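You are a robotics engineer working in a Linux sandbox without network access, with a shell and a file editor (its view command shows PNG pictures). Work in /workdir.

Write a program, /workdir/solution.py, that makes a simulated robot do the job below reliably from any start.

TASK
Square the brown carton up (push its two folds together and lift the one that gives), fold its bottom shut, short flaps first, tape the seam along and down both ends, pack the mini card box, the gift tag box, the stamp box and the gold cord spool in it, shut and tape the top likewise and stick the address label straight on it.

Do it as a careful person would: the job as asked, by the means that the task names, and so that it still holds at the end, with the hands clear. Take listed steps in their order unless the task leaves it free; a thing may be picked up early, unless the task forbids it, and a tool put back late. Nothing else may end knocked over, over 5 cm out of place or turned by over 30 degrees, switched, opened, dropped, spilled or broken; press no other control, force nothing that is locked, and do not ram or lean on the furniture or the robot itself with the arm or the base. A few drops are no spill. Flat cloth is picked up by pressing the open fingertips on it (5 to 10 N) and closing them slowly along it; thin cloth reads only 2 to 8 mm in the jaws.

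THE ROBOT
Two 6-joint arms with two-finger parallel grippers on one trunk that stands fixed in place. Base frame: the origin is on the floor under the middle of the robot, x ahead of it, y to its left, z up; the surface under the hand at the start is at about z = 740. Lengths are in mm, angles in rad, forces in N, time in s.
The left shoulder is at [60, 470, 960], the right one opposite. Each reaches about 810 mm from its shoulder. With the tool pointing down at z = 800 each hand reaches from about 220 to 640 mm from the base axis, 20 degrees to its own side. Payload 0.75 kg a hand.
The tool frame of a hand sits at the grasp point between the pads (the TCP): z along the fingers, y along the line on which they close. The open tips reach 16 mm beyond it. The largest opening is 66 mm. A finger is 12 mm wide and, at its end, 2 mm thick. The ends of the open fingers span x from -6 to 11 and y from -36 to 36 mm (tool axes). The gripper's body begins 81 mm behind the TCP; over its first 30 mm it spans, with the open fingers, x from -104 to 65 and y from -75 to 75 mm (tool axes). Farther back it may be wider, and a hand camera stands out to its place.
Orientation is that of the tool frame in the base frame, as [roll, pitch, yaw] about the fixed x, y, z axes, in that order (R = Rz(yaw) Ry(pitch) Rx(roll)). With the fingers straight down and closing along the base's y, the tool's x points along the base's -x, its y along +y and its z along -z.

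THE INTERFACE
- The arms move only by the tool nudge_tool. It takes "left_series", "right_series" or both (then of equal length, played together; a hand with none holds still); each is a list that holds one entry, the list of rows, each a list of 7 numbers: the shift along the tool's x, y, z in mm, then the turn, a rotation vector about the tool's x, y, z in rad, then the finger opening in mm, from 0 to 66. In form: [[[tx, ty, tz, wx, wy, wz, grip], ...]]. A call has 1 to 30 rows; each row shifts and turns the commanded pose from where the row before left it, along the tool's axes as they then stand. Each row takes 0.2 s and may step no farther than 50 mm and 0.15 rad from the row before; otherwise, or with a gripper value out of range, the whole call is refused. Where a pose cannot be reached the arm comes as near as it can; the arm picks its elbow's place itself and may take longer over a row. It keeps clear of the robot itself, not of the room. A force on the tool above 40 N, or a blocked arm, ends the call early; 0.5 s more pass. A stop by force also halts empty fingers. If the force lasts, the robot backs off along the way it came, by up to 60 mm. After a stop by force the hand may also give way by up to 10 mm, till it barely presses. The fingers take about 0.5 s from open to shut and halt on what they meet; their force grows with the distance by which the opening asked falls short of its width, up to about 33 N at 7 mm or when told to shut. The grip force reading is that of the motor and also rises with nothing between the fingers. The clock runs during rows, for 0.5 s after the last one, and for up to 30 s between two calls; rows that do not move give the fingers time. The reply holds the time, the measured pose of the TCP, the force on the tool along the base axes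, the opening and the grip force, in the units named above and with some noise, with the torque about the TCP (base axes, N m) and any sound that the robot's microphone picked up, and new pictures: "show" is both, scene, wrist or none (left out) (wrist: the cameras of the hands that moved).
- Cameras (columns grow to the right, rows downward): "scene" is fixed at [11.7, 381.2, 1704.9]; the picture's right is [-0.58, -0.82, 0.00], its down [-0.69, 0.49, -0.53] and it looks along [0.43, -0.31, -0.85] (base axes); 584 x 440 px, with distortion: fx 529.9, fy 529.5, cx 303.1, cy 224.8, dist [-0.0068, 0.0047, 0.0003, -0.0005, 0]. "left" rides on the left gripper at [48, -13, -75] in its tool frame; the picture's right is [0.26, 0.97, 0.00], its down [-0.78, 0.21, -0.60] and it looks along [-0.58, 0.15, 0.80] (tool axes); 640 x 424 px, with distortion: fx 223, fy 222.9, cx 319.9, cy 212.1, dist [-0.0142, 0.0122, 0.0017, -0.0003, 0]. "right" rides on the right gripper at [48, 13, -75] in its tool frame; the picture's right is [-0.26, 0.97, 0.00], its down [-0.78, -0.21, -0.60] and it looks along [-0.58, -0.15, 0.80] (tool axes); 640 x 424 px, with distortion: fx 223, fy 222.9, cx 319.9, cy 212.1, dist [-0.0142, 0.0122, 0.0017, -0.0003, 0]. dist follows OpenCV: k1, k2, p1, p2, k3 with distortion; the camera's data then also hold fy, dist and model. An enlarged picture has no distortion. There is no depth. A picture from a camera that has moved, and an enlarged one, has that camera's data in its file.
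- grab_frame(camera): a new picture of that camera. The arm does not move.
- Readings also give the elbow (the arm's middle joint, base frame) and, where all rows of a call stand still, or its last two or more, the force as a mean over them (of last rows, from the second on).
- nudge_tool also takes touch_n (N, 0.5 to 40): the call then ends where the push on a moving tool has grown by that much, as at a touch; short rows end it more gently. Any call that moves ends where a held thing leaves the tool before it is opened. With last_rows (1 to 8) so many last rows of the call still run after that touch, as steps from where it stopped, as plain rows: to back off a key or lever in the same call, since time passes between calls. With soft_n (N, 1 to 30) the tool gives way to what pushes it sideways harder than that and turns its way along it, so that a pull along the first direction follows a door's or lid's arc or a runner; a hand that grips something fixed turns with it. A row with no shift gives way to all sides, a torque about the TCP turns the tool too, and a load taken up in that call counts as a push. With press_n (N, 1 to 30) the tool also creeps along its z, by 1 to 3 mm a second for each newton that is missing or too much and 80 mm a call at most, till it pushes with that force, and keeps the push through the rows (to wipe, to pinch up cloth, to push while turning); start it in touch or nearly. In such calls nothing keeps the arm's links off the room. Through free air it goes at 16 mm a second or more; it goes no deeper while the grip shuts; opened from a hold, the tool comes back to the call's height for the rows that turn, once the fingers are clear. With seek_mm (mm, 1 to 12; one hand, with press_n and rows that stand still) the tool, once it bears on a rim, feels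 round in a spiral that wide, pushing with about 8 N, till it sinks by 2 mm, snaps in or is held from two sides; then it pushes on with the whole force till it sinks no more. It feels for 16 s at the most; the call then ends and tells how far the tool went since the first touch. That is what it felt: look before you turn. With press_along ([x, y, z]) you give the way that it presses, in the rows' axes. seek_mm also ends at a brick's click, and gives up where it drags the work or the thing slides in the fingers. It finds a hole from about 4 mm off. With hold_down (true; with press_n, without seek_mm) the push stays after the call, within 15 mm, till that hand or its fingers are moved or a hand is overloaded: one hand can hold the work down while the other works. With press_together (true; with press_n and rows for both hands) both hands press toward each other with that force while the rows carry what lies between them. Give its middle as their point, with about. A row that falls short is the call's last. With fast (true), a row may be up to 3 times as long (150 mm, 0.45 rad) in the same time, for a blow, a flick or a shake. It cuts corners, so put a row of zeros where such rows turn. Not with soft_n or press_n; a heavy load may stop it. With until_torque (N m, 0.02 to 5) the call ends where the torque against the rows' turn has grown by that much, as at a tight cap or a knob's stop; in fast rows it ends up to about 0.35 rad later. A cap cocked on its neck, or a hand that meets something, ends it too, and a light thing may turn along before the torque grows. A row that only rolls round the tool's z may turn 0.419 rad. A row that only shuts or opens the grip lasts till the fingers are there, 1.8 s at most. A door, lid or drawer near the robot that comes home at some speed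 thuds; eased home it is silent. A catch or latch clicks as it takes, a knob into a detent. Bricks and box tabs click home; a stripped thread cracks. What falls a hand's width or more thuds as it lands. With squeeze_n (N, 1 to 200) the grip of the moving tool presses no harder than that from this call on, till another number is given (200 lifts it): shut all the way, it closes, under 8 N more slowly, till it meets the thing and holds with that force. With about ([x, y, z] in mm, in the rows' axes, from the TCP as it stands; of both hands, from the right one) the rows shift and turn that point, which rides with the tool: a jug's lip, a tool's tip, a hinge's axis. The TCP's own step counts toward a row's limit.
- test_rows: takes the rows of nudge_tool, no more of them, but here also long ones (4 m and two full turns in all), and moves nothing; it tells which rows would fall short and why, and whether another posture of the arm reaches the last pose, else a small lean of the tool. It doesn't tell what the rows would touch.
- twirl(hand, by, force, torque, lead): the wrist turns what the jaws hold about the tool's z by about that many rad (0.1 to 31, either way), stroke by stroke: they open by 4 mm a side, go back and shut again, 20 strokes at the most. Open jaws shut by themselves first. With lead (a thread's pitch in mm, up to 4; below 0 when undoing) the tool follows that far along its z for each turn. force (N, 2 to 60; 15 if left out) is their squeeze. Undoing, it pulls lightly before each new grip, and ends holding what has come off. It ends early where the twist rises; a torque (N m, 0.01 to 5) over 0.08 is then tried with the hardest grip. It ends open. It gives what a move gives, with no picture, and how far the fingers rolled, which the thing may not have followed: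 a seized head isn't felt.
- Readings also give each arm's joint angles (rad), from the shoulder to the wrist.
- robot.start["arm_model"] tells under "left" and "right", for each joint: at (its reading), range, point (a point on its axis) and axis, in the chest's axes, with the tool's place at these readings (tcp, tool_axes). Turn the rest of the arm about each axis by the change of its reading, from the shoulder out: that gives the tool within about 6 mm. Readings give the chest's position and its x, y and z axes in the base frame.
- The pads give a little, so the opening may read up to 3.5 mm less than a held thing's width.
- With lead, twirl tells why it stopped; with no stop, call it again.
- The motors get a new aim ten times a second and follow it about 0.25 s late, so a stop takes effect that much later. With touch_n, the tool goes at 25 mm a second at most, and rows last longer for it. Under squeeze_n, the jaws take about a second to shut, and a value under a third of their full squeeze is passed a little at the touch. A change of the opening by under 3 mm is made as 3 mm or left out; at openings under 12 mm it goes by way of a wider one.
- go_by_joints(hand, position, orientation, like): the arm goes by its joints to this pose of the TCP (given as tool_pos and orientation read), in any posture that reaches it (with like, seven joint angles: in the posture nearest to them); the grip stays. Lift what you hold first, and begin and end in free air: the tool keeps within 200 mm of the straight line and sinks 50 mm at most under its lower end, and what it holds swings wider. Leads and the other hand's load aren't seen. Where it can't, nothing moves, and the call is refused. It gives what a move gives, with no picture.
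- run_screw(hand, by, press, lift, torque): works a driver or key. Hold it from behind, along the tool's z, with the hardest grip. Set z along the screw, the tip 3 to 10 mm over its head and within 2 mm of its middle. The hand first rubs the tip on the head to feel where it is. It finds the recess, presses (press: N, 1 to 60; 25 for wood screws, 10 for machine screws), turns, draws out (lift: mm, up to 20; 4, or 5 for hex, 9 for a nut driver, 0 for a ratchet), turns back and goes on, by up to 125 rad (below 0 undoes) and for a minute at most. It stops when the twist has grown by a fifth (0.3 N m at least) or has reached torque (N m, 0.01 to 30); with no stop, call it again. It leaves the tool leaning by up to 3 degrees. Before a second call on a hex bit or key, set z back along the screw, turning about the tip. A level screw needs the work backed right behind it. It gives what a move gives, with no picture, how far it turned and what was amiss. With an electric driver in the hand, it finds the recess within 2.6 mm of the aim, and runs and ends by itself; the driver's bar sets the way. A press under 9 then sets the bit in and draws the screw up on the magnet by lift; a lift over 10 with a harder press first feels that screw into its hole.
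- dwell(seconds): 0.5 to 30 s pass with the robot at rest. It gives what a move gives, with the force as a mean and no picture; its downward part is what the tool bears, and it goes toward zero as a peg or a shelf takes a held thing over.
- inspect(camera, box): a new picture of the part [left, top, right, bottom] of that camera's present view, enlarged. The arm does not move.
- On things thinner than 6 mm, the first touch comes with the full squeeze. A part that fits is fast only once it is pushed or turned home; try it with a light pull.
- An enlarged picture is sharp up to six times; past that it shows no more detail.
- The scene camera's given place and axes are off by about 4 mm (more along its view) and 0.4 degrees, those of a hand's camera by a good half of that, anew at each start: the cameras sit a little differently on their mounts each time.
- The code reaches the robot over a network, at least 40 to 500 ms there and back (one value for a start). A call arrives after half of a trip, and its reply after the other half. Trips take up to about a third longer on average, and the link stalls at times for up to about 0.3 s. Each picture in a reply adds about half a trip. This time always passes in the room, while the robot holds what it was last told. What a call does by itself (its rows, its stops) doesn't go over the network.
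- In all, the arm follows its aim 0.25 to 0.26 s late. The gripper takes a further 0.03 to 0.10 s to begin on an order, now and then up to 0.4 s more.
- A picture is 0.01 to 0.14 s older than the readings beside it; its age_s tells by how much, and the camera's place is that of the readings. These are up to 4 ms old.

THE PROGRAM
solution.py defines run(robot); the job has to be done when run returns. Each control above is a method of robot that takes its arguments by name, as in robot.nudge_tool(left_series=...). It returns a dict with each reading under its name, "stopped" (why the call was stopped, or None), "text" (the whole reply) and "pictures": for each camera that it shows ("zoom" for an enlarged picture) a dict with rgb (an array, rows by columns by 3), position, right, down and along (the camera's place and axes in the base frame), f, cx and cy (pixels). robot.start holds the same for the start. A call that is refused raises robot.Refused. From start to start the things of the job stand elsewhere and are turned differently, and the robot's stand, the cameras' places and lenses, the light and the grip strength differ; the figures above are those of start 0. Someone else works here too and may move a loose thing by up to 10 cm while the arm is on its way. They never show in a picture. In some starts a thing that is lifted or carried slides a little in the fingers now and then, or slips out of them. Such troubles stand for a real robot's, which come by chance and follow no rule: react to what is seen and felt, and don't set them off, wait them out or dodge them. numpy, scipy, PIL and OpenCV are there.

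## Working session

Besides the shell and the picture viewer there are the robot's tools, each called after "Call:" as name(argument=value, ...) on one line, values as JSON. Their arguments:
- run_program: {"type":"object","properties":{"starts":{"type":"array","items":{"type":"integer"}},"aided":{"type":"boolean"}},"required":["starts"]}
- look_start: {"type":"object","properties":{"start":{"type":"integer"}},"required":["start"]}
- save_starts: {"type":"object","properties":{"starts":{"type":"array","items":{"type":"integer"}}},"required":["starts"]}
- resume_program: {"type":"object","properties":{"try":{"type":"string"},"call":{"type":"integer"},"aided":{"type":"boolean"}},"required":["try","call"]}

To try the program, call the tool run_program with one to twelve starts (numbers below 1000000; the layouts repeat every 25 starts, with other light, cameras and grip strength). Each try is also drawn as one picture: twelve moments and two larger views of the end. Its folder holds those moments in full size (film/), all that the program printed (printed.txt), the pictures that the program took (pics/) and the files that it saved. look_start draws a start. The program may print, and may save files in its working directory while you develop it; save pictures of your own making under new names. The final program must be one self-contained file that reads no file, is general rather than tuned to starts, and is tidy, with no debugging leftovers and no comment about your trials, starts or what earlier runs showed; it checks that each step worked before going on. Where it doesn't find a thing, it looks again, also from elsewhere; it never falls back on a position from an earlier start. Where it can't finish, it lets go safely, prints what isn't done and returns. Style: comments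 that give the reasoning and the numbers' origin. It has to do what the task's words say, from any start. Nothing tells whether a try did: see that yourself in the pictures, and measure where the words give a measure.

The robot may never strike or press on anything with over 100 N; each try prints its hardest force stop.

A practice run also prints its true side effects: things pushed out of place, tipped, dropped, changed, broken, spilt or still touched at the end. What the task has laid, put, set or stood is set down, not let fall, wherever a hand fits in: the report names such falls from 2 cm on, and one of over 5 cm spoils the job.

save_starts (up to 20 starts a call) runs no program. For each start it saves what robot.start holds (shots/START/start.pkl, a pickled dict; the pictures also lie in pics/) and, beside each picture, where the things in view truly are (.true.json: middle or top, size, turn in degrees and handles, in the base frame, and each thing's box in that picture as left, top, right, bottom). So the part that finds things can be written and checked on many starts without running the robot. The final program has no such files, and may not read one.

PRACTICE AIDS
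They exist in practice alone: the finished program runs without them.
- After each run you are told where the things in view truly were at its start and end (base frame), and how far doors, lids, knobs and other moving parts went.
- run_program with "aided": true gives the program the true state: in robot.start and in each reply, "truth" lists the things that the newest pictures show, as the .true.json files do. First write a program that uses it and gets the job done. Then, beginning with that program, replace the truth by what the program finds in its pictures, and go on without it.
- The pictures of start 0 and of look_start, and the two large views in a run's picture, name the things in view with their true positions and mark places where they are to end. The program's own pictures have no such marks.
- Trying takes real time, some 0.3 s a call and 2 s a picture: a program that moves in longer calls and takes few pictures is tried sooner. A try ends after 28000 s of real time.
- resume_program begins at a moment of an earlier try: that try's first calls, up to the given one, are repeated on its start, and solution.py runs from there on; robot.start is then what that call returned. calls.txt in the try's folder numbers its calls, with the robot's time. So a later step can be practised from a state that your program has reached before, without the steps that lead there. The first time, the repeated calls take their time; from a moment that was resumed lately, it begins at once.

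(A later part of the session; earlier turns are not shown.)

```bash
cd /workdir; sed -n 420,780p src/h_job.py
```

```text
        paths = {h: [rig.arms[h].pressing(T, -7 * c.wall(walls[h])[:3, 0], [0, -choice[-1] * OPEN / 2, TIP])
                     for T, c in zip(holding(h, choice), cartons)] for h, choice in choices.items()}
        self.move(speed=30, rest=1, **{h: p[0] for h, p in paths.items()})
        self.move(speed=80, rest=1, **{h: p[1:] for h, p in paths.items()})
        self.carton = last
        away = {h: holding(h, c, 10)[-1] for h, c in choices.items()}
        self.move(speed=60, **{h: [T, T @ pose(-40 * Z)] for h, T in away.items()})
        self.see_carton()

    def steer(self, spots, states, walls):
        """Take the carton by the flap of one of these walls through states(place), with the hand and to the place that suit best."""
        rig, best, hand = self.rig, np.inf, None
        for rough, place in spots:
            for h, wall in product(HANDS, walls if rough + 1.5 < best else ()):
                way = states(place)
                cost, found = self.plan({h: self.pinch(wall, (0, 20, -20, 40, -40, 60, -60), way)}, way, [wall])
                if found and rough + cost < best:
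                    best, hand, paths, cartons = rough + cost, h, found, way
        if hand is None:
            raise Trouble("the hands have no room to take the carton by a flap")
        poses = paths[hand]
        rig.arms[hand].grip = 36
        self.approach(**{hand: poses[0]})
        rig.settle(hand, tries=1)
        rig.fingers(squeeze=18, rows=6, **{hand: 0})
        self.move(speed=90, rest=1, **{hand: poses[1:]})
        self.carton = cartons[-1]
        rig.fingers(**{hand: 36})
        self.withdraw(**{hand: 55})
        self.see_carton()

    def stand_up(self):
        """Raise the lying carton by its upper flap, so that this end comes on top. Its lowest edge would wedge on the
        table as it passes under the hand, so it is lifted clear by then."""
        carton = self.carton
        axis, spin = unit(np.cross(carton.T[:3, 2], Z)), wrap(2 * heading(carton.T[:3, 0]) - np.pi) / -2

        def raising(place):
            cartons = [carton.but(T=pose(carton.T[:3, 3] + s * np.r_[place - carton.T[:2, 3], 0], rz(s * spin) @ rot(axis * s * np.pi / 2) @ carton.T[:3, :3]))
                       .on_table(np.interp(s, [0.2, 0.45], [0, CARRY])) for s in np.linspace(0, 1, 10)]
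            return cartons + [cartons[-1].on_table(2)]

        self.steer(self.spots((420, carton.T[1, 3]), lambda place: raising(place)[3::3]), raising, [1 if carton.T[2, 1] > 0 else 3])

    def swing(self, wanted, bearing, slack=1.0):
        """Turn and shift the standing carton by one of its long flaps, till its length lies along the bearing (degrees).
        With goods in it, it is too heavy for the flap and stays on the table."""
        T = self.carton.T
        spin, lift = wrap(2 * (bearing * DEG - heading(T[:3, 0]))) / 2, CARRY if len(self.goods) == len(GOODS) else 3

        def swinging(place):
            return [self.carton.but(T=pose(T[:3, 3] + s * np.r_[place - T[:2, 3], 0] + up * Z, rz(s * spin) @ T[:3, :3]))
                    for s, up in zip([0, 0.02, 0.25, 0.5, 0.75, 1, 1], [0, lift, lift, lift, lift, lift, 2])]

        spots = self.spots(wanted, lambda place: swinging(place)[2::2])
        # A tube that the table's friction holds askew springs back when it is lifted.
        if np.linalg.norm(spots[0][1] - T[:2, 3]) > 18 * slack or abs(spin) > 6 * DEG * slack or abs(self.carton.skew - np.pi / 2) > 10 * DEG:
            self.steer(spots, swinging, (1, 3))

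    # -- Flaps --------------------------------------------------------------

    def pinch(self, wall, asides, cartons):
        """Options and path for holding a flap between the pads while the carton passes through these states."""
        def path(choice):
            aside, slant, side = choice
            return [c.flap(wall) @ pose([0, aside, FLAP - 10], axes(rx(slant * DEG) @ -Z, y=side * X)) for c in cartons]

        return [(((aside - asides[0]) / 50) ** 2 + (slant / 45) ** 2, (aside, slant, side))
                for aside in asides for slant in range(-50, 51, 10) for side in (1, -1)], path

    def push(self, wall, asides, cartons):
        """Options and path for keeping the shut fingertips on a flap while it goes through these states."""
        angles = np.array([c.folds[0, wall] for c in cartons]) / DEG
        inward, W = np.sign(angles[-1] - angles[0]), cartons[0].wall(wall)[:3, :3]

        def path(choice):
            R, rise, aside = choice
            return [tip_pose(at(c.flap(wall), [inward * (BOARD / 2 + 2 + 8 * (a == angles[0])), aside, PUSH_REACH]),
                             rot(-W[:, 1] * rise * DEG * (a - angles[0]) / (angles[-1] - angles[0])) @ R) for c, a in zip(cartons, angles)]

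        # A finger's sides spread by 21 degrees, so it must lean more than that from the flap to touch with its tip.
        lean = -15 if inward < 0 else 38 - angles[0] / (2 if angles[0] < 0 else 3)
        return [(cost + abs(rise) / 100 + k / 3, (R, rise, aside)) for cost, R in stances(W @ [-np.tan(lean * DEG), -asides[0] / 80, -1], 30, step=15)
                for rise in ((0, -20) if inward < 0 else (0, 20, 35)) for k, aside in enumerate(asides)], path

    def bear(self, wall, asides, cartons):
        """As push, for holding the carton fast through a flap that comes to lie on the goods."""
        def path(choice):
            R, aside = choice
            return [tip_pose(at(c.flap(wall), [BOARD / 2 + 8 * (c is cartons[0]), aside, 46]), R) for c in cartons]

        return [(cost + k / 3, (R, aside)) for cost, R in gripping(cartons[-1].flap(wall)[:3, 0]) for k, aside in enumerate(asides)], path

    def plan(self, tasks, cartons, walls):
        """Cost and tool poses for the tasks (options and path) of one or both hands on the flaps of these walls."""
        arms, scenes = self.rig.arms, [self.scene(c, stubs=walls) for c in cartons[:1] + cartons]
        whole = {h: (options, lambda choice, path=path: [path(choice)[0] @ pose(-55 * Z)] + path(choice)) for h, (options, path) in tasks.items()}
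        if len(tasks) == 2:
            cost, choices = choose_both(arms, whole, scenes, 15.0)
        else:
            (hand, task), = whole.items()
            idle = arms[opposite(hand)]
            cost, choice = choose(arms[hand], *task, [scene.beside(arm_balls(idle, idle.q)) for scene in scenes], 15.0)
            choices = choice and {hand: choice}
        NOTE("plan", walls, cost, *(choices or {}).items())
        return cost, choices and {h: tasks[h][1](choice) for h, choice in choices.items()}

    def bend(self, *alternatives):
        """Bend flaps by the best of the alternatives, and return the hands' paths. An alternative has, for one or both
        hands, the method (pinch, bear or push), the wall, the angles (degrees) and the places along the flap.

        The carton slides more easily than a flap bends, so a hand that pinches or bears takes up the other one's push,
        and a hand whose flap lies shut holds the carton down through it.
        """
        rig, carton, plans = self.rig, self.carton, []
        for moves in alternatives:
            walls = [wall for _, wall, _, _ in moves.values()]
            cartons = [carton.but(folds=dict(zip(walls, step))) for step in np.transpose([angles for _, _, angles, _ in moves.values()]) * DEG]
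            tasks = {h: method(wall, asides, cartons) for h, (method, wall, _, asides) in moves.items()}
            plans.append((*self.plan(tasks, cartons, walls), moves, cartons))
        _, paths, moves, cartons = min(plans, key=lambda plan: plan[0])
        if paths is None:
            raise Trouble("the hands have no room to fold the flaps")
        forces, pinching = {}, [h for h in moves if moves[h][0] == self.pinch]
        for h, (_, wall, angles, _) in moves.items():
            forces[h] = np.array([0 * Z if a == angles[0] else -HOLD_DOWN * Z if a == angles[-1] > 90 else
                                  -flap_torque(wall, a - carton.folds[0, wall] / DEG) / PUSH_REACH * c.flap(wall)[:3, 0]
                                  for a, c in zip(angles, cartons)])
            rig.arms[h].grip = 36 if h in pinching else 0
        for h in moves:
            if moves[h][0] != self.push:
                forces[h][:, :2] = -forces[opposite(h)][:, :2]
        self.approach(**{h: p[0] for h, p in paths.items()})
        for h in pinching:
            forces[h][:, 2] = -4
            rig.settle(h, tries=1)
            rig.fingers(squeeze=30, rows=6, **{h: 0})
        self.move(speed=28, rest=15, **{h: [rig.arms[h].pressing(*pair) for pair in zip(p, forces[h])][1:] for h, p in paths.items()})
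        self.carton = cartons[-1]
        return paths

    def let_go(self, paths, walls):
        """Let bent flaps spring back, which they do by about four tenths."""
        self.move(speed=70, **{h: [p[-3], shifted(p[-3] @ pose(-25 * Z), 45 * Z)] for h, p in paths.items()})
        self.carton = self.carton.but(folds={wall: SPRING_BACK * self.carton.folds[0, wall] for wall in walls})
        self.see_carton()

    def face_robot(self, slack):
        """Stand the carton across in front of the robot; to be packed, nearer to the goods."""
        self.swing((395, 50) if self.carton.taped[1] else (400, 0), -90, slack)

    def flare(self):
        """Bend the long flaps outward, out of the hand's way: the near one between the pads, the far one from inside."""
        self.face_robot(1)
        near = 3 if self.carton.T[0, 1] > 0 else 1
        rest = self.carton.folds[0] / DEG
        pulled, pushed = np.linspace(rest[near], -48, 5), np.r_[rest[4 - near] + 10, np.linspace(rest[4 - near], -48, 5)[1:]]
        paths = self.bend(*({a: (self.pinch, near, pulled, [0, 20, -20]), b: (self.push, 4 - near, pushed, [0, 20, -20])} for a, b in (HANDS, HANDS[::-1])))
        self.move(speed=70, **{h: p[-3] for h, p in paths.items()})
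        self.rig.fingers(**dict.fromkeys(HANDS, 20))
        self.let_go(paths, (1, 3))

    def plan_short(self, hand, held, first, second):
        """Cost, the holder's pose, the other hand's poses at these angles, and the lever of its second push."""
        carton, holder, wall = self.carton, opposite(hand), self.facing(0)[hand]
        W, corner = carton.wall(wall)[:3, :3], 1 if held == (wall + 1) % 4 else -1
        cost, hold = self.plan({holder: self.pinch(held, [corner * a for a in (70, 55, 40)], [carton])}, [carton], [held])
        if hold is None:
            return np.inf, None, None, None
        # The open tube gives way by 10 degrees, till the flap comes down between the long walls and squares it.
        giving = carton.skew - corner * 10 * DEG * (carton.folds[1, 1] < 1)
        skews = np.r_[np.interp(first, [0, 15, 60, 100], [carton.skew, giving, giving, np.pi / 2]), [np.pi / 2] * len(second)]
        cartons = [carton.sheared(skew, held).but(folds={wall: a * DEG}) for skew, a in zip(skews, first + second)]
        scenes = [self.scene(c, more=[box(c.flap(i), [-10, -LONG / 2, 30], [10, LONG / 2, FLAP + 8]) for i in (1, 3)],
                             other=(holder, hold[holder][0])) for c in cartons]

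        def pushing(choice):
            lean, twist, aside, reach = choice
            poses = []
            for c, (y, z) in zip(cartons, [(64, 68)] * len(first) + [(aside, reach)] * len(second)):
                along = W @ [-np.tan(np.interp(c.folds[0, wall] / DEG, [0, 149], [32, 0]) * DEG), corner * np.tan(lean * DEG), -1]
                poses.append(tip_pose(at(c.flap(wall), [BOARD / 2 + 2, corner * y, z]), axes(along, y=rz(twist * DEG) @ W[:, 0])))
            return poses

        options = [(abs(lean - 15) / 30 + (50 - aside) / 30 + (58 - reach) / 12, (lean, twist + half, aside, reach)) for lean in range(5, 31, 5)
                   for twist in range(-45, 46, 15) for half in (0, 180) for aside in (50, 42, 34) for reach in (58, 52, 46)]
        more, choice = choose(self.rig.arms[hand], options, pushing, scenes, 0.0)
        more -= 5 * W[:, 0] @ carton.wall(held)[:3, 0]      # at a narrow corner the flap would jam on the held one
        NOTE("short", hand, held, cost, more, choice)
        return (cost + more, hold[holder][0], pushing(choice), choice[-1]) if choice else (np.inf, None, None, None)

    def fold_short(self, hand, deep):
        """Crease a short flap. The carton slides or shears more easily than a flap bends, so the other hand holds a long
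        flap, and the first push is slow and near their common corner. A deep second one, nearer to the fold, where the
        hand has room, takes the flap on down into the carton, so that it stays level when let go."""
        self.face_robot(2.2)
        rig, carton = self.rig, self.carton
        holder, wall = opposite(hand), self.facing(0)[hand]
        rest = carton.folds[0, wall] / DEG
        first, second = [-14, 15, 35, 60, 80, 100], [42, 65, 90, 110, 125, 138, 151] if deep else [42]
        _, hold, poses, reach = min((self.plan_short(hand, held, first, second) for held in (1, 3)), key=lambda plan: plan[0])
        if poses is None:
            raise Trouble("the hands have no room to fold a short flap")
        rig.arms[holder].grip, rig.arms[hand].grip = 36, 0
        self.approach(**{holder: hold, hand: poses[0]})
        rig.settle(*HANDS, tries=1)
        rig.fingers(squeeze=20, rows=6, **{holder: 0})
        torques = np.r_[np.interp(first - rest, [0, 15, 135], [0, 250, 500]) / 68, np.interp(second, [max(55, rest), 110, 149], [0, 430, 530]) / reach]
        forces = [-force * carton.flap(wall, a * DEG)[:3, 0] for a, force in zip(first + second, torques)]
        pushes = [rig.arms[hand].pressing(T, force) for T, force in zip(poses, forces)]
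        holds = [rig.arms[holder].pressing(hold, -force * [1, 1, 0]) for force in forces]
        self.move(speed=10, **{hand: pushes[1:4], holder: holds[1:4]})
        self.move(speed=30, rest=5, **{hand: pushes[4:6], holder: holds[4:6]})
        self.move(speed=80, **{hand: [poses[4], poses[3], poses[2], poses[6]], holder: hold})
        if deep:
            self.move(speed=45, rest=25, **{hand: pushes[7:], holder: holds[7:]})
            self.move(speed=80, **{hand: [poses[-3], poses[-5], poses[-6]], holder: hold})
        self.carton = carton.but(folds={wall: SPRING_BACK * max(first + second) * DEG})
        self.withdraw(**{hand: 80})
        rig.fingers(**{holder: 36})
        self.withdraw(**{holder: 55})
        self.see_carton()

    def crease_long(self):
        """Fold both long flaps down and let them go. First the seam is turned so that the right hand can tape it."""
        self.swing(*TAPING_PLACE)
        rig, walls, S, packed = self.rig, self.facing(1), self.seam_frame(), self.carton.taped[1]

        def folding(hand, wait=0, asides=(0, -20, 20)):
            first = min(CREASED, self.carton.folds[0, walls[hand]] / DEG) - 8
            return self.push, walls[hand], [first] * (1 + wait) + [a for a in (-12, 8, 25, 45, 65, 80, 91) if a > first + 10], asides

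        if packed:
            # The flap over the pile could not be creased, so the left hand holds it till the first long flap lies on it.
            # The right hand pushes close to it, or the carton would swing round the left one.
            wall = 0 if self.carton.wall(0)[:3, 0] @ S[:3, 0] < 0 else 2
            closing, first = folding("right", 2, (-40, -25, -10)), self.carton.folds[0, wall] / DEG - 8
            holding = self.bear, wall, [first, (first + ON_GOODS) / 2] + [ON_GOODS] * (len(closing[2]) - 2), (-32, -26, -38)
        else:
            # A push under the flared flap would lift the light carton and tilt it about the pinched flap's fold.
            # Bending that flap inward first presses the carton down against this.
            closing, first = folding("right", 1), self.carton.folds[0, walls["left"]] / DEG
            holding = self.pinch, walls["left"], [first] + [max(first, min(a + 28, 8)) for a in closing[2][1:]], (0, -20, 20)
        paths = self.bend({"left": holding, "right": closing})
        if packed:
            self.carton = self.carton.but(folds={wall: np.pi / 2})
        else:
            rig.fingers(left=24)
        self.move(left=rig.left.now @ pose(-15 * Z), speed=80)
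        self.withdraw(left=80)
        self.let_go(paths | self.bend({"left": folding("left")}), (1, 3))

    def hold_shut(self):
        """Press both creased long flaps down with the left hand, a fingertip on each, clear of where the tape begins."""
        rig, left, S = self.rig, self.rig.left, self.seam_frame()
        R = min((axes(S[:3, :3] @ [np.sin(40 * DEG), 0, -np.cos(40 * DEG)], y=s * S[:3, 1]) for s in (1, -1)),
                key=lambda R: abs(left.solve(pose(S[:3, 3], R))[5]))
        rest = min(CREASED, self.carton.folds[0, [1, 3]].min() / DEG)
        reach = 60.0    # from the folds; the jaws close as these spots near each other, so that the pads need not slide
        for angle in (rest - 12, rest + 8, (rest + 98) / 2, 90):
            T = tip_pose(at(S, [-40, 0, reach * np.cos(angle * DEG)]), R)
            left.grip = min(OPEN, SHORT + BOARD - 2 * reach * np.sin(angle * DEG))
            if angle < rest:
                self.travel(rest=1, left=shifted(T, 40 * Z))
                self.confirm()
                self.move(left=T, speed=80, rest=1)
                rig.settle("left")
            else:
                self.move(left=left.pressing(T, -2 * flap_torque(1, angle - rest) / reach * Z - 5 * (angle == 90) * Z), speed=40, rest=1)
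        shut = dict.fromkeys(range(4), np.pi / 2)
        carton, _, share = fit_carton(self.sights(CAMERAS, self.carton.outline()), self.carton.but(folds=shut), self.screens("carton"))
        NOTE("shut", at(inv(S) @ left.now, TIP * Z), share)
        if share < FOUND or left.now[2, 3] > T[2, 3] + 9:
            raise Trouble("the long flaps do not shut")
        self.carton = self.last_seen = carton.but(folds=shut)

    # -- Taking up and putting back -----------------------------------------

    def grasp(self, arm, name, grip, poses, squeeze):
        """Grip a thing at the first of these tool poses, which lead on up from its place."""
        rig = self.rig
        for T, speed in ((poses[0] @ pose(-30 * Z), 150), (poses[0], 60)):
            self.move(speed=speed, rest=1, **{arm.name: T})
            rig.settle(arm.name)
        self.held, self.grip = Held(arm, name, [T @ inv(grip) for T in poses], arm.grip), grip
        del self.things[name]
        rig.fingers(squeeze=squeeze, rows=6, **{arm.name: 0})
        self.feel()

    def feel(self):
        if self.held.arm.width < EMPTY:
            raise Trouble("the %s is not in the hand" % self.held.name)

    def carry(self, balls):
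        self.held.arm.carried = np.c_[at(inv(self.grip), balls[:, :3]), balls[:, 3:]]

    def forget_held(self):
        """Till the next look, the thing is taken to lie in its old place."""
        arm, name, *_ = self.held
        self.held = arm.load = arm.carried = None
        if name in self.places:
            self.things[name] = placed(self.places[name], THINGS[name].bulk)

    def put_back(self):
        """Set the held thing down in its place, by the way that it came."""
        arm, _, way, opening = self.held
        poses = [F @ self.grip for F in way]
        self.travel(**{arm.name: poses[-1]})
        self.move(speed=80, spin=0.4, **{arm.name: poses[-2]})
        arm.load = arm.load and (GUN_ON_NOSE, arm.load[1])
        self.move(speed=80, spin=0.4, rest=1, **{arm.name: poses[-3::-1]})
        self.forget_held()
        self.rig.fingers(**{arm.name: opening})
        self.withdraw(**{arm.name: 90})

    # -- Tape ---------------------------------------------------------------

    def plan_gun(self):
        """The grip, and tool poses from the lying gun to the gun upright in the air; it is tipped up over its nose."""
        G = self.places["tape gun"]
        nose = at(G, [5, -8, -GUN_HEIGHT])

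        def raising(choice, shares=(0.33, 0.65)):
            tilt, lean, elevation, veer = choice
            upright = rotvec(gun_pose(Z, elevation, rz(veer * DEG) @ -G[:3, 0])[:3, :3] @ G[:3, :3].T)
            poses = [turn_about(nose, upright * s) @ G @ gun_grip(tilt) for s in (*shares, 1)]
            return [G @ turn_about([0, 31, -10], lean * DEG * X) @ gun_grip(tilt)] + poses[:-1] + [shifted(poses[-1], [-20, 0, 110])]

        options = [(abs(tilt) / 15 + lean / 5 + abs(elevation - 45) / 40 + abs(veer + 15) / 50, (tilt, lean, elevation, veer))
                   for tilt in (0, -5, -10) for lean in range(2, 15) for elevation in (45, 60) for veer in (0, -15, -30)]
        choice = self.pick("right", options, raising, self.scene(without=["tape gun"]), "take up the tape gun", 22.0)
        return gun_grip(choice[0]), raising(choice, np.linspace(0.02 * choice[1], 0.65, 10))

    def bend_wrist(self, flipped):
        """High above the table, let the right wrist go over to its other posture."""
        arm = self.rig.right
        if arm.flipped != flipped:
            T = pose([400, -380, 1080], axes([0.2, 0.5, -0.8], y=Y if flipped else -Y))
            self.travel(right=T)
            q = arm.chain.inverse(T @ pose(R=rz(np.pi)), flip=flipped)
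            self.ran(any(self.rig.jump("right", q) and np.abs(arm.q - q).max() < 0.15 for _ in range(3)))

    def take_gun(self):
        arm = self.rig.right
        arm.grip = 44
        self.bend_wrist(True)
        self.travel(rest=2, right=self.plan_gun()[1][0] @ pose(-90 * Z))
        self.places["tape gun"] = self.unmoved("tape gun", self.sights(["right"], self.corners("tape gun")))
        grip, poses = self.plan_gun()
        self.travel(right=poses[0] @ pose(-90 * Z))
        self.grasp(arm, "tape gun", grip, poses, 200)
        middle = at(inv(grip), GUN_MIDDLE)
        arm.load = (GUN_ON_NOSE, middle)
        self.move(right=poses[1:-1], speed=80, spin=0.4, rest=1)
        arm.load = (GUN_MASS, middle)
        self.carry(gun_balls())
        self.move(right=poses[-1], speed=80, spin=0.4, rest=1)
        self.feel()

    def see_held_gun(self):
        """Measure how the gun sits in the hand."""
```

```bash
cd /workdir; sed -n 780,1128p src/h_job.py
```

```text
        """Measure how the gun sits in the hand."""
        arm, gun = self.rig.right, THINGS["tape gun"]
        self.feel()

        def slipped(x):
            return arm.now @ inv(self.grip) @ moved(pose(GUN_HELD), x) @ pose(-GUN_HELD)

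        bulk = placed(arm.now @ inv(self.grip), gun.bulk)
        sights = self.sights(CAMERAS, box_corners(bulk[:5]))
        x, _, share = fit(sights, lambda x: placed(slipped(x), gun.solids), [8, 3, 4, 1.5, 4, 4], self.carton.boxes())
        NOTE("held gun", share, np.round(x, 1))
        if share < FOUND:
            raise Trouble("the tape gun has slipped in the hand")
        self.grip = inv(slipped(x)) @ arm.now

    def seam_frame(self):
        """Frame on the middle of the shut end, with x along the seam and away from the robot."""
        T = self.carton.T
        return pose(T[:3, 3] + (WALL_HALF[1] + BOARD) * Z, axes(Z, x=T[:3, 0] * np.sign(T[0, 0])))

    def gun_aim(self, S, along, up, elevation, push_along=0.0, push_up=0.0):
        """The aim that has the roller's middle at this place of the seam frame, pushing with this force."""
        G = gun_pose(at(S, [along, 0, up]), elevation, -S[:3, 0])
        force = S[:3, :3] @ [push_along, 0, push_up]
        # Beyond 0.4 N m the handle prises the jaws apart, and the gun turns in them by 25 degrees for each N m.
        held = at(G, GUN_HELD)
        torque = G[:3, 2] @ (np.cross(G[:3, 3] - held, -force) + np.cross(at(G, GUN_MIDDLE) - held, -4.4 * Z)) / 1000
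        T = G @ turn_about(GUN_HELD, -np.sign(torque) * max(0.0, abs(torque) - 0.4) * 25 * DEG * Z) @ self.grip
        return self.rig.right.pressing(T, force, at(inv(T), G[:3, 3]))

    def tape(self):
        """Tape the seam in one strip: up the far wall, along the top toward the robot, and down the near wall.

        The tape takes only where the roller presses within 12 mm of the seam, and is then heard to rip off its roll.
        Every push shifts the gun a little in the jaws, so it is measured anew before each stretch. The roller goes round
        the edges in the air, where it cannot hook behind them.
        """
        rig, left, S = self.rig, self.rig.left, self.seam_frame()
        wall = LONG / 2 + BOARD + ROLLER

        def go(*stops, speed=40):
            self.move(right=[self.gun_aim(S, *stop) for stop in stops], speed=speed, rest=1)

        def measure(*stops):
            go(*stops)
            self.see_held_gun()

        def aim(*stops):
            go(*stops, speed=70)
            rig.settle("right")

        def lay(*stops, speed=40, fresh=False):
            rig.heard = ""
            for stop in stops:
                go(stop, speed=speed)
                NOTE("lay", stop[:2], np.round(at(inv(S), (rig.right.now @ inv(self.grip))[:3, 3])), np.round(rig.right.force @ S[:3, :3]))
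                if abs(at(inv(S), (rig.right.now @ inv(self.grip))[:3, 3])[0] - stop[0]) > 45 and stop[1] > 0:
                    raise Trouble("the tape gun's roller is caught")
            if "rip" not in rig.heard or "snap" in rig.heard and not fresh:
                raise Trouble("the tape did not run off in one piece")

        self.travel(right=self.gun_aim(S, 160, 40, 102))
        measure((150, 25, 104))
        measure((145, -20, 108))
        aim((137, -36, 108))
        lay((wall, -36, 108, -4), (wall, -36, 108, -5.8), (wall, -5, 108, -5.8), fresh=True)
        measure((wall, 2, 105, -2.5), (124, 12, 102, -1.5), (118, 22, 102, -0.5), (106, 26, 100))
        aim((98, 19, 100))
        lay((96, ROLLER, 100, 0, -3), (88, ROLLER, 99, 0, -7), (20, ROLLER, 95, 0, -8))
        # The tape holds the flaps now, so the left hand can make way and hold the carton from the side.
        self.move(left=[left.now @ pose(-15 * Z), shifted(left.now @ pose(-30 * Z), S[:3, :3] @ [-10, 70, 30])], speed=80, rest=1)
        measure((20, 20, 90))
        left.grip = 0
        R = self.pick("left", stances(S[:3, :3] @ [0, -1, -1], 20), lambda R: [tip_pose(at(S, [30, 55, 2]), R)],
                      self.scene(without=["carton"], other=("right", None)), "hold the carton")
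        hold = tip_pose(at(S, [30, 55, 2]), R)
        self.move(left=[hold @ pose(-50 * Z), shifted(hold, 10 * Z), left.pressing(hold, -14 * Z)], speed=100, rest=1)
        aim((26, 19, 90))
        lay((26, ROLLER, 90, 0, -8), (-40, ROLLER, 80, 0, -8), (-110, ROLLER, 50, 0, -7), speed=60)
        measure((-122, ROLLER, 45, 0, -5), (-145, 10, 35), (-145, -10, 30))
        aim((-136, -25, 30))
        lay((-wall, -25, 30, 3), (-wall, -25, 30, 5.5), (-wall, -43, 30, 5.5))
        # Raising the handle brings the blade onto the tape.
        for elevation in (44, 48, 52, 56, 60, 64):
            go((-wall - (elevation - 44) / 5, -43, elevation, 5))
            if "snap" in rig.heard:
                break
        go((-170, -43, 50), (-170, 60, 60), speed=80)
        self.grip = pose(self.grip[:3, 3], axes(self.grip[:3, 2] * [1, 0, 1], y=-Y))      # unloaded, the jaws square the handle again
        self.move(left=[hold, hold @ pose(-60 * Z)], speed=60)

    def seal(self):
        if self.carton.folds[0, [1, 3]].max() < 70 * DEG:
            self.swing(*TAPING_PLACE, slack=2.5)
        self.locate("right", ["tape gun"])
        self.hold_shut()
        self.take_gun()
        self.tape()
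        self.put_back()
        self.bend_wrist(False)
        self.carton = self.carton.but(taped=True)
        try:
            gaps = tape_gaps(self.see_carton(right=-70), self.carton, self.screens("carton"))
        finally:
            self.carton = self.last_seen = self.carton.but(taped=False)
        if gaps > 1:
            raise Trouble("the tape does not cover the seam and both ends")
        self.carton = self.carton.but(taped=True)
        self.carton = self.last_seen = self.carton if self.carton.taped[1] else self.carton.upended()

    # -- Goods --------------------------------------------------------------

    def pack(self, name):
        """Set one of the goods down in its corner of the carton."""
        self.face_robot(2.2)
        self.locate("left", [name])
        rig, arm, carton = self.rig, self.rig.left, self.carton
        size, (along, aside, height) = np.array(GOODS[name][0], float), GOODS[name][1]
        near = np.sign(carton.T[:3, 0] @ (arm.chain.shoulder - carton.T[:3, 3]))
        slot = carton.T @ pose([near * along, aside, BOARD - WALL_HALF[0] + height], rz(np.pi * (near * along < 0)))
        outward = np.sign(near * along * aside)

        def carrying(choice):
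            spin, offset, lean, tilt = choice
            grip = tip_pose([offset, 0, size[2] - 15], axes(ry(-lean * DEG) @ -Z, x=X))
            take = self.places[name] @ pose(R=rz(spin * DEG)) @ grip
            # The hand's rail is nearly as wide as the carton, so the hand leans till the rail is in the middle.
            put = slot @ turn_about([0, -outward * size[1] / 2, 0], outward * tilt * DEG * X) @ grip
            return [take, take @ pose(-60 * Z)] + [shifted(put, up * Z) for up in (190 - height, 120, 80, 40, 0)]

        spins = range(0, 360, 30) if size[0] == size[1] else (0, 180)
        options = [(abs(offset) / 25 + lean / 60 + abs(tilt - 14) / 10, (spin, offset, lean, tilt)) for spin in spins
                   for offset in ((0,) if size[0] == size[1] else (-14, 0, 14)) for lean in (0, 8, 16, 24) for tilt in (10, 14, 18, 22)]
        width = min(OPEN, size[1] + 14)
        scene = self.scene(without=[name, "tray"])
        cost, choice = choose(arm, options, carrying, scene, width, steady=False)
        if choice is None:
            raise Trouble("the left hand has no room to pack the " + name)
        NOTE("pack", name, cost, choice); WHY(arm, carrying(choice), scene, width)
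        self.travel(rest=2, left=carrying(choice)[1])
        self.places[name] = self.unmoved(name, self.sights(["left"], self.corners(name), 15))
        take, _, above, *_, put = carrying(choice)
        way = [shifted(take, up * Z) for up in (0, 25, 70)]
        self.grasp(arm, name, inv(self.places[name]) @ take, way, 10)
        self.move(left=way[-1], speed=100)
        self.carry(good_balls(size))
        self.travel(left=above)
        rig.settle("left")
        self.confirm()
        self.move(left=shifted(put, 25 * Z), speed=110, rest=1)
        rig.settle("left", tries=1)
        self.feel()
        self.move(left=put, speed=50, rest=1)
        self.forget_held()
        rig.fingers(left=width)
        self.move(left=[shifted(put, 30 * Z), above], speed=120, rest=2)
        if find(self.sights(HANDS, carton.outline()), THINGS[name], slot, carton.boxes(), 40) is None:
            print("The %s was let go inside the carton, but is not seen in its corner." % name)
        self.goods.remove(name)
        del self.places[name], self.things[name]

    # -- Label --------------------------------------------------------------

    def take_label(self):
        """Pinch the label by the end that sticks out of the feeder, and peel it off upward."""
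        self.locate("right", ["label feeder"])
        rig, right, S, label = self.rig, self.rig.right, self.seam_frame(), self.places["label feeder"]
        way = [label @ pose(d) for d in ([0, 0, 0], [12, 0, 50], [15, 0, 140])]

        def taking(pitch, slant, side):
            # Where the feeder stands close to the robot, the fingers come at a wide slant and slip over the label's side edge.
            before = [-25, -slant / 4, 0] if abs(slant) < 50 else [-2, -54 * np.sign(slant), 0]
            return [pinching(F, pitch, slant, side) for F in [label @ pose(before)] + way]

        options = [((pitch / 35) ** 2 + lay / 30 + abs(slant - 45) / 40, (pitch, lay, sense * slant, side)) for pitch in (15, 22, 30, 38, 46)
                   for lay in (30, 38, 46) for slant in (15, 30, 45, 52, 60, 66, 72) for sense in (1, -1) for side in (1, -1)]
        cost, choice = choose(right, options, lambda c: taking(c[0], *c[2:]) + laying(S, *c[1:]), self.scene(), 12.0, steady=False)
        if choice is None:
            raise Trouble("the right hand has no room to take the label")
        NOTE("label", cost, choice)
        pitch, self.label_plan = choice[0], choice[1:]
        right.grip = 12 + 2 * PINCH[0] * np.sin(pitch * DEG)
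        before, take, *lifted = taking(pitch, *choice[2:])
        self.travel(right=shifted(before, 45 * Z))
        self.move(right=before, speed=60, rest=1)
        rig.settle("right")
        seen = self.unmoved("label feeder", self.sights(("right", "scene"), self.corners("label feeder"), 25))
        self.move(right=shifted(take, seen[:3, 3] - label[:3, 3]), speed=30, rest=1)
        rig.fingers(right=0, squeeze=15, rows=6)
        self.held, self.grip = Held(right, "label", None, None), pinching(HERE, 0, *choice[2:])
        if not rig.move(right=lifted, speed=50, rest=1):    # the jerk of peeling may be taken for a slip; the next step looks
            self.move(right=lifted[-1], speed=50, rest=1)
        self.carry(np.array([[x, y, -x / 4, 12, 8] for x in (60, 105) for y in (-30, 30)]))

    def dab(self, arm, poses):
        """Wiping would drag the carton along, so the fingertips press spot after spot."""
        self.move(speed=70, **{arm.name: [P for T in poses for P in (
            shifted(T, 7 * Z), arm.pressing(T, -6 * Z), arm.pressing(T, -8 * Z), shifted(T, 7 * Z))]})

    def label_error(self):
        """The shift and turn along the table that make up for how the label is seen to hang in the hand."""
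        right = self.rig.right
        F, droop = right.aim @ inv(self.grip) @ pose(PINCH), DROOP * np.cos(self.label_plan[0] * DEG)

        def hanging(x):
            return hanging_label(F @ moved(HERE, x), droop + x[6] * DEG)

        edges, wanted = hanging(np.zeros(7))
        sights = self.sights(("left", "scene"), box_corners(edges), 25)
        x, _, share = max((fit(sights, lambda x: hanging(x)[0], wider * np.array([6, 6, 2, 2, 2, 5, 6]), [], 10.0) for wider in (1, 2, 3)), key=lambda found: found[1])
        NOTE("held label", share, np.round(x, 1))
        if share < FOUND:
            self.forget_held()
            raise Trouble("the label is not in the hand")
        end = hanging(x)[1]
        return pose(wanted[:3, 3], rz(heading(wanted[:3, 1]) - heading(end[:3, 1]))) @ pose(-end[:3, 3])

    def lay_label(self):
        """Lay the label on, free end first; the left hand presses that end down while the right one lets go."""
        rig, left, right, S = self.rig, self.rig.left, self.rig.right, self.seam_frame()
        L, poses = label_place(S, self.label_plan[1]), laying(S, *self.label_plan)
        self.look_from(left=self.vantage("left", at(L, [57, 0, 50]), 120, 50, 330))
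        self.travel(right=shifted(poses[0], 20 * Z))
        self.move(right=poses[0], speed=50, rest=2)
        rig.settle("right")
        self.confirm()
        error = self.label_error()
        over, *down = [error @ T for T in poses]
        self.move(right=[over] + down, speed=25, rest=1)
        spots = [(104, 0), (104, 24), (104, -24), (80, 0)]
        self.label_laid = True
        self.forget_held()
        R = self.pick("left", stances(-Z, 40), lambda R: dabbing(L, R, spots), self.scene(without=["carton"], other=("right", None)), "press the label")
        *first, hold = dabbing(L, R, spots)
        left.grip = 0
        self.travel(left=shifted(first[0], 40 * Z))
        self.dab(left, first)
        self.move(left=[shifted(hold, 7 * Z), left.pressing(hold, -7 * Z)], speed=70, rest=1)
        rig.fingers(right=8)
        self.move(right=[shifted(down[-1], L[:3, :3] @ d) for d in ([-25, 0, 2], [-45, 0, 15])], speed=30, rest=1)
        self.move(right=right.aim @ pose(-40 * Z), left=shifted(hold, 60 * Z))

    def see_label(self):
        """The label's frame on the carton."""
        sights, S = self.see_carton(), self.seam_frame()
        L = find(sights, THINGS["label"], label_place(S, 1), [], 80)
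        if L is None:
            raise Trouble("the label is not on the carton")
        NOTE("label at", at(inv(S) @ L, LABEL[0] / 2 * X), wrap(2 * heading((inv(S) @ L)[:3, 0])) / 2 / DEG)
        return pose([*L[:2, 3], S[2, 3]], rz(heading(L[:3, 0])))

    def press_label(self):
        """Press the label on in four rows of spots, two at a time."""
        L, spots = self.see_label(), [(x, 0) for x in np.linspace(107, 7, 8)]
        options = [((lean / 30) ** 2, axes(-Z, y=side * L[:3, 1]) @ ry(lean * DEG)) for lean in range(-40, 41, 10) for side in (1, -1)]
        (_, R), arm = min(((choose(arm, options, lambda R: dabbing(L, R, spots[::7]), self.scene(without=["carton"]), 56.0), arm)
                           for arm in self.rig.arms.values()), key=lambda plan: plan[0][0])
        if R is None:
            raise Trouble("the hands have no room to press the label on")
        arm.grip = 18
        self.travel(**{arm.name: shifted(dabbing(L, R, spots)[0], 30 * Z)})
        self.dab(arm, dabbing(L, R, spots))
        self.rig.fingers(**{arm.name: 56})
        self.dab(arm, dabbing(L, R, spots[::-1]))
        self.move(**{arm.name: shifted(arm.aim, 40 * Z)})
        askew = wrap(2 * (heading(self.see_label()[:3, 0]) - heading(self.carton.T[:3, 0]))) / 2
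        print("The carton is packed, taped and labelled; the label is %.0f degrees off the seam." % abs(askew / DEG))
        self.done = True

    # -- The whole job ------------------------------------------------------

    def back_off(self):
        """Take the load off the hands, let go of the carton and draw back from it."""
        rig, scene = self.rig, self.scene()
        if self.held and self.held.way and self.held.arm.width < EMPTY:
            self.forget_held()
        for arm in rig.arms.values():
            if not (self.held and self.held.arm is arm):
                arm.grip = min(OPEN, arm.width + 14)
        rig.move(speed=60, rest=3, **{h: arm.now for h, arm in rig.arms.items()})
        for h, arm in reversed(rig.arms.items()):
            T, away, up = arm.aim, -70 * arm.aim[:3, 2], 40 * Z
            if arm.load:
                away, up = 25 * unit(((T @ inv(self.grip))[:3, 3] - self.carton.T[:3, 3]) * [1, 1, 0]), 90 * Z
            elif scene.distance(T[:3, 3]) > 90:
                continue
            rig.move(speed=80, **{h: [shifted(T, within_reach(arm, T, shift)) for shift in (away, away + up)]})

    def recover(self):
        """After trouble: get clear, see how the carton stands now, and put back what a hand still holds."""
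        self.back_off()
        if self.last_seen:
            self.seek_carton()
            if self.held and self.held.way:
                self.put_back()
            self.bend_wrist(False)
            self.see_carton()

    def next_step(self):
        """What the carton, as last seen, needs next: a method and its arguments."""
        if self.last_seen is None:
            return self.survey,
        if self.carton.T[2, 2] < -0.7 and not any(self.carton.taped):
            self.carton = self.carton.upended()     # both ends of the open tube are alike
        carton = self.carton
        folds, upright, (shut, bottom_shut) = carton.folds[0] / DEG, carton.T[2, 2], carton.taped
        if shut:
            return self.press_label if self.label_laid else self.lay_label if self.held else self.take_label,
        if upright < -0.7 and bottom_shut:
            return self.roll,
        if upright < 0.7:
            return self.stand_up if bottom_shut or carton.skew > 78 * DEG else self.square_up,
        if folds[[1, 3]].min() > 35:
            return self.seal,
        # Long flaps wedge fast on short ones that stand 5 degrees above level; the one over the goods is held down instead.
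        short = [(h, wanted > 45) for h, wanted in (("right", 86), ("left", 45 if bottom_shut else 86)) if folds[self.facing(0)[h]] < wanted]
        if not short or folds[[1, 3]].max() > 35:
            return self.crease_long,
        if folds[[1, 3]].max() > -12:
            return self.flare,
        if bottom_shut and self.goods:
            return self.pack, self.goods[0]
        return self.fold_short, *short[0]

    def undone(self):
        taped = self.last_seen.taped if self.last_seen else (False, False)
        parts = [("square the carton up", self.last_seen and abs(self.last_seen.skew / DEG - 90) < 12), ("fold and tape the bottom", taped[1]),
                 *(("pack the " + name, name not in self.goods) for name in GOODS), ("shut and tape the top", taped[0]), ("stick the label on", self.done)]
        return [what for what, done in parts if not done]

    def work(self):
        """Every step ends with a look, and the next is chosen by what was seen, so a step that failed is taken again."""
        tries, troubles = Counter(), 0
        while not self.done and troubles < TRIES:
            try:
                if troubles:
                    self.recover()
                troubles = 0
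                step = self.next_step()
                stage = step, self.last_seen and self.last_seen.taped
                tries[stage] += 1
                if tries[stage] > TRIES:
                    break
                step[0](*step[1:])
            except Trouble as trouble:
                print("Trouble: %s." % trouble)
                troubles += 1
        if not self.done:
            print("Not done: %s." % ", ".join(self.undone()))
```

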